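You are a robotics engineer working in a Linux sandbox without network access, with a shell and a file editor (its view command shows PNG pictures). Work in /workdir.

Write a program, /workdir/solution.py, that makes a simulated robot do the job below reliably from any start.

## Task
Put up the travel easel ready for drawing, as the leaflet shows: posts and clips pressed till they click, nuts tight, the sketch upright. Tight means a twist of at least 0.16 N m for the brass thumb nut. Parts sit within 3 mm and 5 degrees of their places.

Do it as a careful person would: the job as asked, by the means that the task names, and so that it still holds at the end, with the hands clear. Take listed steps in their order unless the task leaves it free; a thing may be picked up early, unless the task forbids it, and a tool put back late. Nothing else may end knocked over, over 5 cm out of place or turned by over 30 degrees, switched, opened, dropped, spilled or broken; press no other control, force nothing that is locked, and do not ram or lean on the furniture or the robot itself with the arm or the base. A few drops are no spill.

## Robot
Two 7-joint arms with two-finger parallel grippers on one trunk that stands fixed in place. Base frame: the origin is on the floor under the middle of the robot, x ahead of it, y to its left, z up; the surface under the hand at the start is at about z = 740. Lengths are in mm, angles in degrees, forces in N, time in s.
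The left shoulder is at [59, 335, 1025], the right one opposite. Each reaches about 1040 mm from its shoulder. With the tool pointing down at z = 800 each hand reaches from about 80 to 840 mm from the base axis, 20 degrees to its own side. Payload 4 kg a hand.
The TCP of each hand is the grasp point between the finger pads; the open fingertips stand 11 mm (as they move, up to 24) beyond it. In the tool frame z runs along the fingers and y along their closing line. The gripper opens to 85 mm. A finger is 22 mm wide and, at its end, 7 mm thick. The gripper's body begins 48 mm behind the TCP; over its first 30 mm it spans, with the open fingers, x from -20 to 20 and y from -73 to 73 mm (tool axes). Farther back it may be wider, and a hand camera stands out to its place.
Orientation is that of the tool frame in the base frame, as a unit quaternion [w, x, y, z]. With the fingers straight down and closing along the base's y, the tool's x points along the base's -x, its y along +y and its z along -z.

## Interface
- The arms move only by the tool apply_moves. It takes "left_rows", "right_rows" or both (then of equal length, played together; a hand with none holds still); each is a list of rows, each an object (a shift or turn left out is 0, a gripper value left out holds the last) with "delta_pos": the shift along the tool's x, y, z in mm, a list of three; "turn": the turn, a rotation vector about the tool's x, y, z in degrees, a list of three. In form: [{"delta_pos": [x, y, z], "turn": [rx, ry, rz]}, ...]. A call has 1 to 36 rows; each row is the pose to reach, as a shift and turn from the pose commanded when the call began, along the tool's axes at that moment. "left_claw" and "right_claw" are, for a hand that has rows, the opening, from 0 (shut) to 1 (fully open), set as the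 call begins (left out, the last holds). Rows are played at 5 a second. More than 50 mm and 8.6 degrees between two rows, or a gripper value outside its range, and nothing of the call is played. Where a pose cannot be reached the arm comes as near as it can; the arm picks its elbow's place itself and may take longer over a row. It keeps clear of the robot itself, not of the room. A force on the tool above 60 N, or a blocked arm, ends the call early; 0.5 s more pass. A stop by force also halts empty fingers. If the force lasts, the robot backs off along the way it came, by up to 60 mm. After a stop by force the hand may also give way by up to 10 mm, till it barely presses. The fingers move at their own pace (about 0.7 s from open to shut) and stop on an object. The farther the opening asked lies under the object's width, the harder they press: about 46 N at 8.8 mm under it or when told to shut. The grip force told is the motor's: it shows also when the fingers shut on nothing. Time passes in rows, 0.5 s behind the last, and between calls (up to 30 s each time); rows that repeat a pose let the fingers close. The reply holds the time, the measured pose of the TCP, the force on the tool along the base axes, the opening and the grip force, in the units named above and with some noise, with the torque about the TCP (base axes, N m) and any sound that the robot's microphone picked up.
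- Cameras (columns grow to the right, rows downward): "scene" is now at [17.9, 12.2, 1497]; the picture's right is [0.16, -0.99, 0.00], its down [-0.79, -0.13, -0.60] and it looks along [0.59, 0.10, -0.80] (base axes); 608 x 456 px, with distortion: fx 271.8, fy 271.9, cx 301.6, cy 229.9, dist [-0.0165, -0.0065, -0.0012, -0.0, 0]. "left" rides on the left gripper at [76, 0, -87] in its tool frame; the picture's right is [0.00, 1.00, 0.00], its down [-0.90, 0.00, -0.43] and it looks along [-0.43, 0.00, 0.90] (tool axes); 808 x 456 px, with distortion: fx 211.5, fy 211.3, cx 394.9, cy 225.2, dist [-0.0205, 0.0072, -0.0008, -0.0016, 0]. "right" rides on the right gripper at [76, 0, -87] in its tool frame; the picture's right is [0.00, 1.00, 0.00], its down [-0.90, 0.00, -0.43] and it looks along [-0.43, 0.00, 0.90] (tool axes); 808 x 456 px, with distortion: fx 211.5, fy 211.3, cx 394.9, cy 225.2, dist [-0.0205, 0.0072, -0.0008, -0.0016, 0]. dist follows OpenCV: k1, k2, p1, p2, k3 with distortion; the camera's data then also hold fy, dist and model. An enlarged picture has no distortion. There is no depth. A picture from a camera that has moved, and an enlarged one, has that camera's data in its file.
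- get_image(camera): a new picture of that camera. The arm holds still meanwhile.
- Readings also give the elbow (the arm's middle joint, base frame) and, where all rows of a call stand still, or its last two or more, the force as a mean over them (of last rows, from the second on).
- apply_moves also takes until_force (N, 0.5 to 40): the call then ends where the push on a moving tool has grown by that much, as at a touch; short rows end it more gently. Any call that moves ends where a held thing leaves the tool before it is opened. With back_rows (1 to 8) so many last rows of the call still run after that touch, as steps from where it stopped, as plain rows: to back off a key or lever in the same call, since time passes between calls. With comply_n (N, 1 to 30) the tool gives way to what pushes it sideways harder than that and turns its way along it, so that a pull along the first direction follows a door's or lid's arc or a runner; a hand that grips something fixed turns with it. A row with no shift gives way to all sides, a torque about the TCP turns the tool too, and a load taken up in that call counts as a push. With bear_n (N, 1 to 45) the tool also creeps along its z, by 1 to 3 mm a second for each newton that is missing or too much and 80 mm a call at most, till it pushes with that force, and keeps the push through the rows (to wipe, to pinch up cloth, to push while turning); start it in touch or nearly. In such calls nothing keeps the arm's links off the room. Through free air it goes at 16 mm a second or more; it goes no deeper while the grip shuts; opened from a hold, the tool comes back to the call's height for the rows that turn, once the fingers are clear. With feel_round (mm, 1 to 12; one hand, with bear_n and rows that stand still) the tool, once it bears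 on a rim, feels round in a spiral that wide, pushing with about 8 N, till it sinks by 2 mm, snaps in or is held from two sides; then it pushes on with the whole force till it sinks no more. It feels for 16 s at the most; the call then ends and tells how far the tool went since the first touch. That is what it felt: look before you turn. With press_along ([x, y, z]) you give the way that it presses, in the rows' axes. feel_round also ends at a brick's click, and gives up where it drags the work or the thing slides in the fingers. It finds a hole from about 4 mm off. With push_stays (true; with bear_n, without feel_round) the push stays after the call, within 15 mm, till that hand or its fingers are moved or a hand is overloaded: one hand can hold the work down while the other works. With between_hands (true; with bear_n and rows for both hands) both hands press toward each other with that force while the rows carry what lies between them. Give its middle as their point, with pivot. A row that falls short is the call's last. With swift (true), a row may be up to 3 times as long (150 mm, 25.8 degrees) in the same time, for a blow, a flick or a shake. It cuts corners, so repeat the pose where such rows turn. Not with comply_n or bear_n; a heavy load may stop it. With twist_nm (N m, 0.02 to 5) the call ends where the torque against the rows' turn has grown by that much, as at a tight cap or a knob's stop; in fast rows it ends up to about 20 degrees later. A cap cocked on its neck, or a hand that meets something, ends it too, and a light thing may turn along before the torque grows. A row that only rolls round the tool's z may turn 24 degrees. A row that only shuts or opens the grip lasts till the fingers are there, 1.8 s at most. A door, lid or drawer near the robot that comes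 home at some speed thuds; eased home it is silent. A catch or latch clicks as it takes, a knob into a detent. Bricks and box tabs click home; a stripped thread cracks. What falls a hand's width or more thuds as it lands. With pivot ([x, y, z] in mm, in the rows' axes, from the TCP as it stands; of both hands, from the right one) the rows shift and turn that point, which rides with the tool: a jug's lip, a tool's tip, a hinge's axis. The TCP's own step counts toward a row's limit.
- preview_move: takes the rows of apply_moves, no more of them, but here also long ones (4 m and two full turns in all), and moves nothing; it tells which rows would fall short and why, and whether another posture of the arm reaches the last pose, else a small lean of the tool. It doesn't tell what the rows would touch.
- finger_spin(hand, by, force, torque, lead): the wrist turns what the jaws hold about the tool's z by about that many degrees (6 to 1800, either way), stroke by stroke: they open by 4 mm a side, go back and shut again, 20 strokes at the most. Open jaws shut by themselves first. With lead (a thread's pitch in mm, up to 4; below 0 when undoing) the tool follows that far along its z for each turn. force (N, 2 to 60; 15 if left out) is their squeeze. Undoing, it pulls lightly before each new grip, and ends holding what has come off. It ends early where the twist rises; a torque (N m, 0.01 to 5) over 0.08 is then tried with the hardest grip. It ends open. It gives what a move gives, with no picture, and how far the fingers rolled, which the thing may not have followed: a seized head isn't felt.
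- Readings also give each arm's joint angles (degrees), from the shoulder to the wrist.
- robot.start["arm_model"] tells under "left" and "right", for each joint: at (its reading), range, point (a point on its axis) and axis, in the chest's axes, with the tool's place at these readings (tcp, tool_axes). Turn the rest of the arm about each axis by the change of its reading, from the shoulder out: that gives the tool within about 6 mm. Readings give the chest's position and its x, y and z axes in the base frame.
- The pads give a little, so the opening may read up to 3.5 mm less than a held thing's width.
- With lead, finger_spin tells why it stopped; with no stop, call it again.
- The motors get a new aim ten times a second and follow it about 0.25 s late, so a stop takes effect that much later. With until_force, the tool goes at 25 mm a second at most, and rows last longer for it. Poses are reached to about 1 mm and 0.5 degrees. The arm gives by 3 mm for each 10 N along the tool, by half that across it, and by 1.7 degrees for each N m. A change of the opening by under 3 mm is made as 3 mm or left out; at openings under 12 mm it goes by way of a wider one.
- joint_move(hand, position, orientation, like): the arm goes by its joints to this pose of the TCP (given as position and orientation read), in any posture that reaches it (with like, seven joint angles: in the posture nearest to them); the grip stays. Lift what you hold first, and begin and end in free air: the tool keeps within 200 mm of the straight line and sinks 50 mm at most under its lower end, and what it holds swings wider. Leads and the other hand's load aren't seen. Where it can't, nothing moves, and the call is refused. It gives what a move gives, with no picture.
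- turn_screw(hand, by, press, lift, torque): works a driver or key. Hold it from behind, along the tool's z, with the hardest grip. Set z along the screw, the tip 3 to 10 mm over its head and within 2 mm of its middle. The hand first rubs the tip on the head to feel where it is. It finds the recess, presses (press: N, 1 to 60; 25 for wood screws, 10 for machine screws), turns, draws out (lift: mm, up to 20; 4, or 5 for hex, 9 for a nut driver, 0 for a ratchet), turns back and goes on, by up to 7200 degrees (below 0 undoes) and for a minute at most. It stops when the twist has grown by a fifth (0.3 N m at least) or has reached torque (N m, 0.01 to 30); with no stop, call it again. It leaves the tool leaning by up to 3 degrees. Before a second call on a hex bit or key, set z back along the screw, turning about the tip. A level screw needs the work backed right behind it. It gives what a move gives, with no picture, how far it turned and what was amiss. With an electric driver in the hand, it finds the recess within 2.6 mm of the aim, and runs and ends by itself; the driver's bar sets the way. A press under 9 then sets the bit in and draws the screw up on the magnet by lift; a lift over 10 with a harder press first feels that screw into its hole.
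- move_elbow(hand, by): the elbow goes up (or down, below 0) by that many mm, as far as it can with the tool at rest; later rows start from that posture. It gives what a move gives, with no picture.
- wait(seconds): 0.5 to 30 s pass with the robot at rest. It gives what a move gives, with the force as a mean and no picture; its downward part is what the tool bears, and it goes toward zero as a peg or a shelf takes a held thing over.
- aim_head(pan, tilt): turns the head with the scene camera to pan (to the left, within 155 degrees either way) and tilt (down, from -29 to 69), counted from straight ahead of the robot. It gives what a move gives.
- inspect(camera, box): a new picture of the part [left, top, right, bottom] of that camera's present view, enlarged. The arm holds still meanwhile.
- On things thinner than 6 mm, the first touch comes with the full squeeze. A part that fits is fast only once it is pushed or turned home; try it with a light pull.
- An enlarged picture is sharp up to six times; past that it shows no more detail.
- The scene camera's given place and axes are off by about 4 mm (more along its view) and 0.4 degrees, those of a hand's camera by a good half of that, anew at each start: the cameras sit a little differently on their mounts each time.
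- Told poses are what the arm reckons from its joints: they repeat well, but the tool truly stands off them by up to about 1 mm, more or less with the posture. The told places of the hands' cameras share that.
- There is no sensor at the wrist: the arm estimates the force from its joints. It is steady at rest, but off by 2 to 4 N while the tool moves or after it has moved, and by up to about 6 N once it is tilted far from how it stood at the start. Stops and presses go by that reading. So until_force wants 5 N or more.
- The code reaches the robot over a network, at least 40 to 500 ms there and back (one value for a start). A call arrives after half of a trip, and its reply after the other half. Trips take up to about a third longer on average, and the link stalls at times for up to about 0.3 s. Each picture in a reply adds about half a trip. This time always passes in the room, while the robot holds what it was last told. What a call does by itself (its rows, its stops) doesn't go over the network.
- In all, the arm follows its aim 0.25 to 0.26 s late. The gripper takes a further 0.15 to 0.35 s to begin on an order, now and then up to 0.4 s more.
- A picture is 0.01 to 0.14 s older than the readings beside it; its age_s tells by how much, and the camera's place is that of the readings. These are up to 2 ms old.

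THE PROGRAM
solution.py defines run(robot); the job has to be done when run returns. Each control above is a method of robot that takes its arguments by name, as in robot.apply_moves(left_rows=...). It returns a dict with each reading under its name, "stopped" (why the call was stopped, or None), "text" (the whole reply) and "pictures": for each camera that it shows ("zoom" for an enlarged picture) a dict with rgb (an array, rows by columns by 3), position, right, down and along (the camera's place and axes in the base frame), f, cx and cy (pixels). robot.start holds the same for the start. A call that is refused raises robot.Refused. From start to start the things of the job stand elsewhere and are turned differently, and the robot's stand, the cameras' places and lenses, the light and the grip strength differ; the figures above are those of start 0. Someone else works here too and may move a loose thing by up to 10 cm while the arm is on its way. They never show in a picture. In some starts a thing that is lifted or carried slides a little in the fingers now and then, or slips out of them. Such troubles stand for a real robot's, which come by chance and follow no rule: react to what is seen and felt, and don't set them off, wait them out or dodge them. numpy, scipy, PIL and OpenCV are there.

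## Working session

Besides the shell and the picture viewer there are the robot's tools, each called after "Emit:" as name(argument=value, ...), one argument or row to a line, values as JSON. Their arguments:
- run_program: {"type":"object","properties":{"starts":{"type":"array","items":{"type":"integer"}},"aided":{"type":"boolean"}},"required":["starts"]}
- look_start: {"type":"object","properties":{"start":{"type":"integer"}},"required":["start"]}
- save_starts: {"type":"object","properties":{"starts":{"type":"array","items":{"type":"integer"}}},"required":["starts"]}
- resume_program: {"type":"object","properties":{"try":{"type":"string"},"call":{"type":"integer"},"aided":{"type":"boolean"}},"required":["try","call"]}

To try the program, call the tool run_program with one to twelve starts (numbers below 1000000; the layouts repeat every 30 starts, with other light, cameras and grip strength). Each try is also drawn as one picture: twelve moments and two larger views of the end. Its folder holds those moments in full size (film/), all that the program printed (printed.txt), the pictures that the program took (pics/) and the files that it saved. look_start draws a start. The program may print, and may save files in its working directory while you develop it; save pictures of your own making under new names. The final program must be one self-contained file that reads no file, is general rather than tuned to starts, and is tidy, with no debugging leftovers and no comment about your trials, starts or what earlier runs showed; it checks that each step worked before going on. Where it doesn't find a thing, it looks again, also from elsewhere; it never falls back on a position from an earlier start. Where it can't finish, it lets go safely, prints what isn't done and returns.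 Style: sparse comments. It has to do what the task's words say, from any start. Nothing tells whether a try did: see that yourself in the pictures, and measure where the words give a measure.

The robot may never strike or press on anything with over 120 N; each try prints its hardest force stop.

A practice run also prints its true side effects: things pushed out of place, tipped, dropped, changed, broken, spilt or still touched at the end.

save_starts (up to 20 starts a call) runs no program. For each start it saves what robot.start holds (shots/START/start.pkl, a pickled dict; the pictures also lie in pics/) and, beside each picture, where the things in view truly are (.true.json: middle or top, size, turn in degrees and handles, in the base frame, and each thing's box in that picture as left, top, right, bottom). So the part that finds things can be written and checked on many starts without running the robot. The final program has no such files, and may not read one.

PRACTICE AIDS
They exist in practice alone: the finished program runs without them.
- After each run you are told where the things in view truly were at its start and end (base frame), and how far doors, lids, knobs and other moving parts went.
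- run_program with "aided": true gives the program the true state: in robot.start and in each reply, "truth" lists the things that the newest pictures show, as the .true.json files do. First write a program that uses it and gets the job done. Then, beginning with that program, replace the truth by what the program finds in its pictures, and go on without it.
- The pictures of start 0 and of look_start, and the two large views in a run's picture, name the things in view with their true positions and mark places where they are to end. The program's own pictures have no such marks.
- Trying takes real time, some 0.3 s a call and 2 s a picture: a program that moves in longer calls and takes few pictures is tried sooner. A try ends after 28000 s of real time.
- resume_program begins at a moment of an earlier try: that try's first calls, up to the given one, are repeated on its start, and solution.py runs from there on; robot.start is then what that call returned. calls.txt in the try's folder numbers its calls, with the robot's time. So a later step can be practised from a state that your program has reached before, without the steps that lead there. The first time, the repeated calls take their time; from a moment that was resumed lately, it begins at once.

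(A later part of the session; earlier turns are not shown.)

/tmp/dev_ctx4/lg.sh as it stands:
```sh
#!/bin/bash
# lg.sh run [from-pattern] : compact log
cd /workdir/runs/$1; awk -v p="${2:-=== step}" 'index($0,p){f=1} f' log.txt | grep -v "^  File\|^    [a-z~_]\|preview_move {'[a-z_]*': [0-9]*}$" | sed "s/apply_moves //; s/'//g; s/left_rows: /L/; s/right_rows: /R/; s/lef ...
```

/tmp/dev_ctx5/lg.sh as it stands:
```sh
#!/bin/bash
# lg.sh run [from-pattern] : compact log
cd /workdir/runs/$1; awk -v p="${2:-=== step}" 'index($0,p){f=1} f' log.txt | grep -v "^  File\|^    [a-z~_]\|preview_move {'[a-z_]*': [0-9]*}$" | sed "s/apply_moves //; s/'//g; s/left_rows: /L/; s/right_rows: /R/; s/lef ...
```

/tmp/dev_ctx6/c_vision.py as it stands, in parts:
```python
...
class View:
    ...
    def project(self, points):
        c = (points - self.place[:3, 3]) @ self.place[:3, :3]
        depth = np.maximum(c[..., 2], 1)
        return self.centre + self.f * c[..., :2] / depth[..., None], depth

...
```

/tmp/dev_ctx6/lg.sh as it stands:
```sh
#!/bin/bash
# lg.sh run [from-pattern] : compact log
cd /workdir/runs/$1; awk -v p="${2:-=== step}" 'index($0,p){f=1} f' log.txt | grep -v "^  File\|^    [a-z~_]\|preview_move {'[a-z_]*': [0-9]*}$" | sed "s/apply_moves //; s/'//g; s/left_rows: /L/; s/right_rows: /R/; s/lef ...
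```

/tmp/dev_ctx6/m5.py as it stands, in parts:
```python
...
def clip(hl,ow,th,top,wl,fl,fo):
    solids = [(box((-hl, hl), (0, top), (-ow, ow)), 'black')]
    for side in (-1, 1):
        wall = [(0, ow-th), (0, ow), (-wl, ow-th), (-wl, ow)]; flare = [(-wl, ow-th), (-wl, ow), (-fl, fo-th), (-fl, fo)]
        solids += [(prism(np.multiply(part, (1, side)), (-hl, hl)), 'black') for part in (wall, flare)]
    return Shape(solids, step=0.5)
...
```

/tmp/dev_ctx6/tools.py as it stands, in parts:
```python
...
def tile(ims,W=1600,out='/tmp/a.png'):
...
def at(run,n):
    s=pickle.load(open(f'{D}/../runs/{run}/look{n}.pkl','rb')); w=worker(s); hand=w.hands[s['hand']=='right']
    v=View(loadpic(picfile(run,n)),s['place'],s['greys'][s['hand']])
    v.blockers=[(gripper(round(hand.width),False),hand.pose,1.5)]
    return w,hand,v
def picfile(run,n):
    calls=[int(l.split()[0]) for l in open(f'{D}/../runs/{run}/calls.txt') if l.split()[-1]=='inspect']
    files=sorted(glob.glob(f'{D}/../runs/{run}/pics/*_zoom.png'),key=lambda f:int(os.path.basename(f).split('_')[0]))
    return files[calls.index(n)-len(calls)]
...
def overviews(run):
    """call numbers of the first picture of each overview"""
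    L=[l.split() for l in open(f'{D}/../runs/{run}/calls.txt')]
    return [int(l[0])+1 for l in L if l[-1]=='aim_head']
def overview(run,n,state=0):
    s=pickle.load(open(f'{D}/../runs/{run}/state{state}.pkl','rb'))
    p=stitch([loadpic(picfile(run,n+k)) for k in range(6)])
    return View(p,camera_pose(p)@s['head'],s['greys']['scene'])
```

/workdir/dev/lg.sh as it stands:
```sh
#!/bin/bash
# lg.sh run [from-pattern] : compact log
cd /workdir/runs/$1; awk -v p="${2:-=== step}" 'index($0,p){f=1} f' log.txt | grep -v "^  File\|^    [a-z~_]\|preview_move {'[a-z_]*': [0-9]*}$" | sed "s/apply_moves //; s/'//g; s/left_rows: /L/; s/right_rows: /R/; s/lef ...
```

View /tmp/a.png

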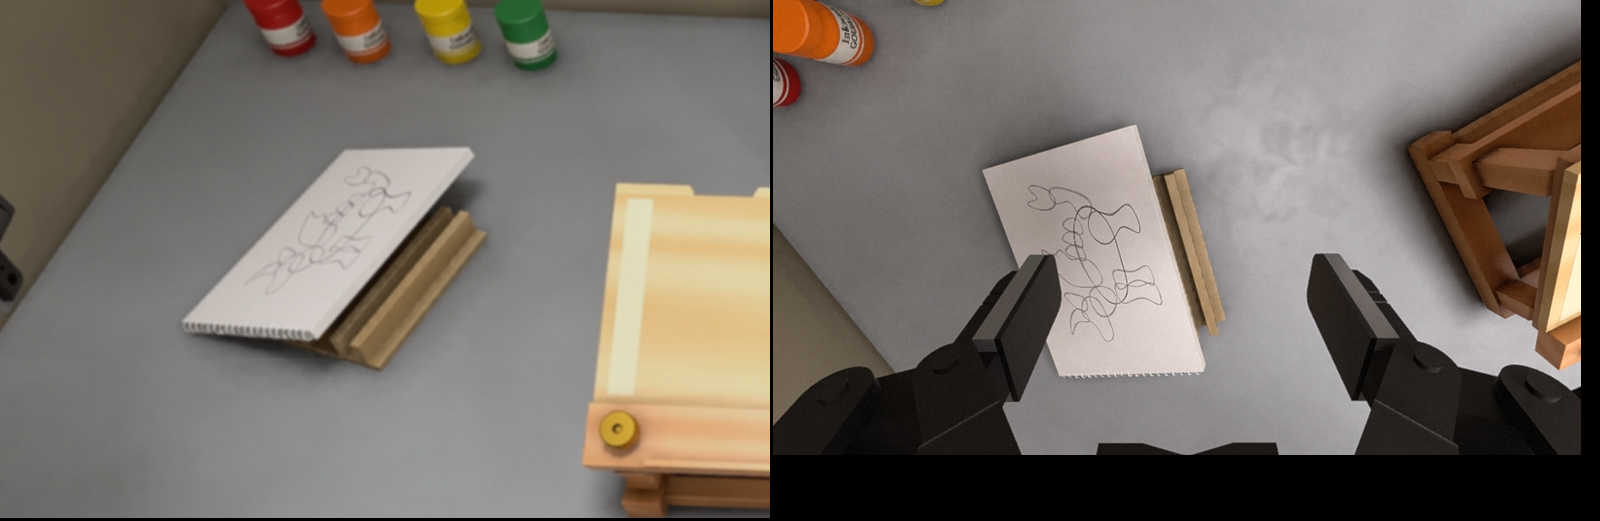

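```bash
cd /workdir/dev; ./lg.sh 024_start48 "=== step 9" 170 | grep -v "fits\|send_home\|measure_\|held" | head -60; ls ../runs/024_start48/v0{2,3}*check* | head -20
```

```text
=== step 9 the right nut call 199 real 902
> put the right nut
   plan nut at [ 411. -181.  740.] cost 0.2 0.1s [(0, 1, L, 0, 0.0, 0.2)]
> take left nut  
   #201 {R21, claw: 1.0} t674 p[458.0,-454.0,1010.9] F[0.9,-0.3,0.3] w85.3 g0.1 j[11,15,37,99,-12,65,16]
   #202 {R2} t675 p[459.6,-453.8,1007.5] F[0.1,0.8,1.0] w85.3 g0.0 j[10,16,37,99,-12,65,17]
   #203 {R6, claw: 1.0} t678 p[400.2,-570.0,1030.2] F[1.0,0.6,0.9] w85.3 g0.0 j[-5,18,42,92,-12,74,40]
   #204 joint_move {hand: right, position: [400.0, -570.0, 1030.0], orientation: [-0.0, 1.0, -0.08, -0.0], like: [-35, 20, 0, 88, 0, 72, 26]} t680 p[400.4,-570.3,1030.2] 
   #206 {L21, claw: 1.0} t686 p[409.7,-68.9,884.8] F[-0.7,0.5,0.7] w84.7 g0.0 j[36,40,-21,82,16,60,-8]
   #207 {L6, claw: 1.0} t689 p[411.1,-180.9,836.9] F[-0.3,-1.7,-0.2] w84.7 g0.1 j[46,55,-21,62,19,66,-4]
   #209 {L5, claw: 0.4} t691 p[410.6,-180.2,798.0] F[-0.1,-0.6,0.6] w33.7 g0.2 j[46,57,-20,64,20,62,-4]
   #210 {L12, until_force: 9} t695 p[410.4,-181.2,767.2] F[0.3,-0.5,2.1] w33.7 g0.0 j[46,60,-21,64,21,59,-5]
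     feel left 0.4
   #211 {L1, claw: 0.0} t696 p[410.4,-181.3,767.5] F[0.3,-0.5,2.2] w23.5 g40.5 j[46,60,-21,64,21,59,-5]
   #212 {L5} t699 p[410.3,-181.5,802.8] F[-1.0,0.0,-0.8] w17.3 g1.4 j[46,57,-22,63,20,63,-4]
     took True [-0.3 -0.1 27.5] r[-127.2 -126.9   -0.3]
> insert left the right nut
! insert: the nut slipped out
> check the right nut
   #216 {L12, claw: 1.0} t704 p[486.6,-136.1,914.0] F[-0.3,-0.4,-0.2] w85.3 g0.0 j[23,55,-44,58,21,71,64]
     easel [570.6  -8.  740.4] r[  0.1  -0.1 -89.6]
     check the right nut off inf [-1.   0.1  0.3 -0.1  0.   0. ] 0.33 0.13
> find_lost 
> survey 
   #219 {L21, claw: 1.0} t712 p[400.6,570.0,1029.0] F[-0.4,0.1,-0.3] w85.3 g0.0 j[-43,16,-10,91,3,73,24]
   #220 aim_head {pan: 4, tilt: 53}
   #228 {L21, claw: 1.0} t724 p[401.1,-56.7,973.8] F[-1.3,0.2,0.6] w85.3 g0.1 j[17,36,-43,81,14,67,36]
   #229 {L6, claw: 1.0} t726 p[402.6,-212.7,959.5] F[-1.0,-0.8,-1.3] w85.3 g0.0 j[34,52,-45,54,22,75,53]
   plan nut at [ 432. -166.  740.] cost 0.2 0.1s [(0, 1, L, 0, 0.0, 0.2)]
> take left nut  
   #232 {L16, claw: 1.0} t732 p[432.6,-165.7,837.4] F[-0.6,-0.9,0.3] w85.3 g0.1 j[47,54,-14,62,12,65,-44]
   #234 {L5, claw: 0.4} t736 p[433.7,-163.9,798.6] F[-0.2,-1.6,-1.2] w33.7 g0.1 j[47,56,-13,64,12,62,-44]
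   #235 {L13, until_force: 9} t739 p[434.1,-164.6,766.7] F[0.3,-0.5,-0.3] w33.7 g0.1 j[47,59,-12,65,13,58,-44]
     feel left -0.1
   #236 {L1, claw: 0.0} t741 p[434.1,-164.6,767.0] F[0.3,-0.4,-0.1] w23.5 g40.9 j[47,59,-12,65,13,58,-44]
   #237 {L5} t742 p[434.3,-164.5,801.9] F[-0.3,-1.2,-1.1] w23.5 g41.1 j[47,56,-12,64,12,62,-44]
     took True [-0.3  0.1 27. ] r[ 90.1 155.5  -0.2]
> insert left the right nut
   #239 {L13} t747 p[474.1,-122.5,873.0] F[1.5,-1.8,-0.7] w23.5 g40.9 j[64,42,10,84,22,42,-102]
> aim left the right nut
     easel [569.9  -7.8 740.4] r[  0.2  -0.1 -89.4]
   #241 {L2} t749 p[477.8,-123.9,864.0] F[-0.6,0.5,0.1] w23.5 g40.6 j[64,43,10,84,22,42,-102]
   #242 {L8, until_force: 8} t752 p[480.3,-124.5,860.6] F[-0.6,-0.1,0.6] w23.5 g41.2 j[64,44,10,84,22,42,-102] STOP stopped in row 8 (left hand): the force on the tool ch
     feel left 5.9
   #243 {L6, bear_n: 9.34, press_along: [-0.0, 0.01, 1.0], feel_round: 4} t756 p[485.8,-125.8,852.7] F[-0.7,-1.4,1.6] w23.5 g40.8 j[63,45,10,83,21,41,-101] STOP stopped i
   #244 {L6, bear_n: 1.84, press_along: [0.0, 0.01, 1.0]} t758 p[485.8,-126.4,852.9] F[-0.1,-1.7,1.0] w23.5 g40.6 j[63,45,10,83,21,41,-101]
   #245 finger_spin {hand: left, by: 1800, lead: 1, torque: 0.22} t822 p[484.5,-128.4,854.7] F[1.5,-0.7,0.5] w35.4 g0.1 j[38,50,-36,81,60,58,154] | fingers rolled: 1000.0
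   #246 finger_spin {hand: left, by: 1800, lead: 1, torque: 0.22} t894 p[484.0,-127.0,854.6] F[1.0,-0.6,0.2] w35.4 g0.0 j[37,50,-36,81,60,58,154] | fingers rolled: 900.0 
   #247 finger_spin {hand: left, by: 1800, lead: 1, torque: 0.22} t965 p[483.4,-127.7,856.4] F[0.1,0.2,1.3] w35.4 g0.1 j[37,50,-37,81,60,59,155] | fingers rolled: 900.0 /
   #248 finger_spin {hand: left, by: 1800, lead: 1, torque: 0.22} t982 p[483.7,-129.1,859.1] F[1.8,-1.9,0.5] w13.9 g40.7 j[56,44,0,81,29,45,-6] STOP the grip shut on noth
> let_go left
   #249 {L1, claw: 0.28} t984 p[483.7,-129.1,859.1] F[1.8,-1.1,0.5] w24.1 g0.1 j[56,44,0,81,29,45,-6]
   #250 {L6} t986 p[455.9,-129.7,923.6] F[1.2,-1.1,0.5] w24.1 g0.0 j[58,38,-2,80,27,53,-5]
> check the right nut left
     easel [571.9  -9.  741. ] r[  0.3  -0.2 -89.4]
     check the right nut off 2.9 [ 3.1  0.4  0.3  0.1 -0.1 -0. ] 0.9 0.86
> fasten_nut the right nut
   #253 {L11, claw: 1.0} t991 p[455.6,-125.1,913.7] F[0.5,-0.9,1.0] w85.3 g0.1 j[70,38,17,84,15,47,-68]
   #254 {L3, claw: 0.4} t992 p[475.0,-124.8,873.4] F[1.0,0.5,0.2] w34.3 g0.0 j[68,42,16,84,15,42,-67]
   #255 {L12, until_force: 9} t996 p[486.2,-125.5,850.9] F[0.1,0.0,2.1] w34.3 g0.1 j[66,45,16,84,15,39,-67]ls: cannot access '../runs/024_start48/v02*check*': No such file or directory
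ls: cannot access '../runs/024_start48/v03*check*': No such file or directory
```

```bash
cd /workdir/dev; grep "^   #24[3578]" ../runs/024_start48/log.txt | cut -c150-620; ls ../runs/024_start48/v02[3-6]*; python3 - <<'E'
from tools import *
run='024_start48'; ims=[]
for n in (230,233,240,251):
    w,h,v=at(run,n); im=cv2.imread(picfile(run,n))
    if n==230:
        uv=v.project(np.array([433,-165,746.]))[0].astype(int); im=cv2.resize(im[uv[1]-45:uv[1]+45,uv[0]-60:uv[0]+60],None,fx=5,fy=5,interpolation=cv2.INTER_CUBIC)
    ims.append(im)
tile(ims,W=1640)
E
```

```text
23.5 g40.8 j[63,45,10,83,21,41,-101] STOP stopped in row 6 (left hand): it sank and bears again, or is held from two sides; the commanded pose is now the measured one | the left tool went since the first touch: [5.3, -1.2, -7.7] / stopped in row 6 (left hand): it sank and bears again, or is held from two sides; the commanded pose is now the measured one
8,154] | fingers rolled: 1000.0 / strokes: 6
,155] | fingers rolled: 900.0 / strokes: 6
,-6] STOP the grip shut on nothing | fingers rolled: 0.0 / strokes: 0 / stopped: the grip shut on nothing
../runs/024_start48/v0230_pre.jpg
../runs/024_start48/v0233_pre.jpg
../runs/024_start48/v0240_easel.jpg
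../runs/024_start48/v0251_easel.jpg
../runs/024_start48/v0261_easel.jpg
../runs/024_start48/v0264_easel.jpg
```

View /tmp/a.png

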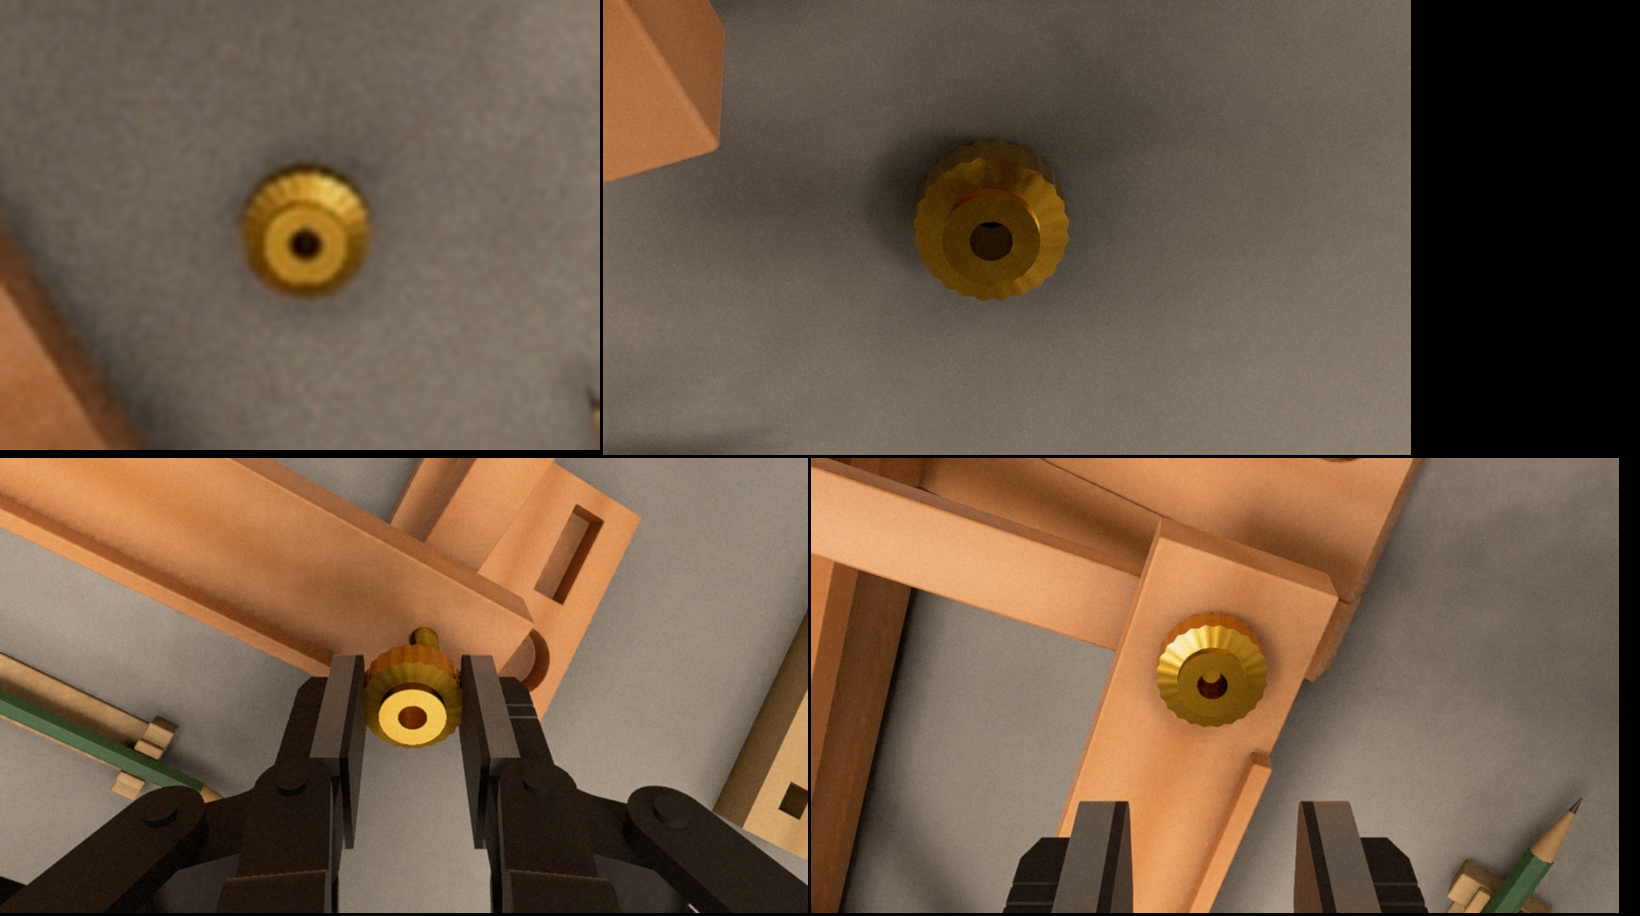

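```bash
cd /workdir/dev; grep -h "check the eraser off" ../runs/024_start{13,14,48,16}/log.txt; python3 - <<'E'
from tools import *
def crop(run,p,k=-1,r=(150,110),z=1.7):
    v=overview(run,overviews(run)[k]); im=np.clip(v.image*140,0,255).astype('u1')[...,::-1]
    uv=v.project(np.array(p,float))[0].astype(int)
    a=im[max(uv[1]-r[1],0):uv[1]+r[1],max(uv[0]-r[0],0):uv[0]+r[0]]; return cv2.resize(a,None,fx=z,fy=z,interpolation=cv2.INTER_CUBIC)
tile([crop('024_start13',(338,63,756)),crop('024_start21',(411,8,744)),crop('024_start20',(741,-254,755)),crop('024_start48',(514,-247,755)),
      crop('024_start14',(400,-200,755),1,(450,250),0.75),crop('024_start16',(400,-200,755),-1,(450,250),0.75)],W=1600)
E
./lg.sh 024_start14 "=== step 13" 170 | grep plan | head -4
```

```text
     check the eraser off 2.3 [ 1.7  0.1 -2.1 -0.   0.1  0. ] 1.0 0.0
     check the eraser off 4.0 [ 2.6 -0.4 -3.8 -0.   0.2  0. ] 0.97 0.0
     check the eraser off 4.8 [ 3.4 -0.2 -3.9  0.1  0.3 -0. ] 0.95 0.0
     check the eraser off 4.0 [ 2.7 -0.4 -3.7 -0.   0.2  0.1] 0.99 0.0
     check the eraser off 4.0 [ 2.6 -0.4 -3.8 -0.   0.2  0. ] 1.0 0.0
     check the eraser off 4.4 [-3.  -0.1 -3.9 -0.  -0.3 -0. ] 0.98 0.0
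     check the eraser off 3.9 [ 2.7 -0.4 -3.4 -0.   0.2 -0.1] 0.99 0.0
     check the eraser off 4.0 [ 2.7 -0.4 -3.6  0.   0.2 -0. ] 0.99 0.0
     check the eraser off 7.3 [ 5.  -0.  -5.6  0.   0.3  0.2] 0.93 0.0
     check the eraser off 3.9 [ 2.6 -0.4 -3.8 -0.1  0.2  0. ] 1.0 0.0
     check the eraser off 7.4 [ 5.1  0.1 -5.5 -0.   0.3  0. ] 0.93 0.0
     check the eraser off 3.9 [ 2.6 -0.4 -3.7 -0.1  0.2 -0. ] 0.99 0.0
     check the eraser off 1.6 [ 0.9 -0.1 -2.3 -0.1  0.1  0.2] 0.96 0.0
     check the eraser off 4.1 [ 2.8 -0.1 -3.7 -0.   0.3 -0.1] 0.98 0.0
     check the eraser off 3.9 [ 2.7 -0.1 -3.6  0.   0.2  0. ] 0.97 0.0
     check the eraser off inf [ 1.9 -0.   3.9 -0.   0.2 -0.1] 0.98 0.0
     check the eraser off 4.1 [ 2.9 -0.1 -3.6  0.   0.2 -0.1] 0.9 0.0
     check the eraser off 1.9 [-0.9 -0.1 -2.9 -0.1 -0.1 -0. ] 0.98 0.0
     check the eraser off 0.7 [ 0.5  0.3 -0.3  0.1 -0.1  0. ] 0.97 0.78
   plan clip at [550.  17. 760.] cost inf 0.1s []
   plan clip at [550.  17. 760.] cost inf 0.6s []
   plan clip at [550.  17. 760.] cost inf 0.2s []
   plan clip at [550.  17. 760.] cost inf 0.8s []
```

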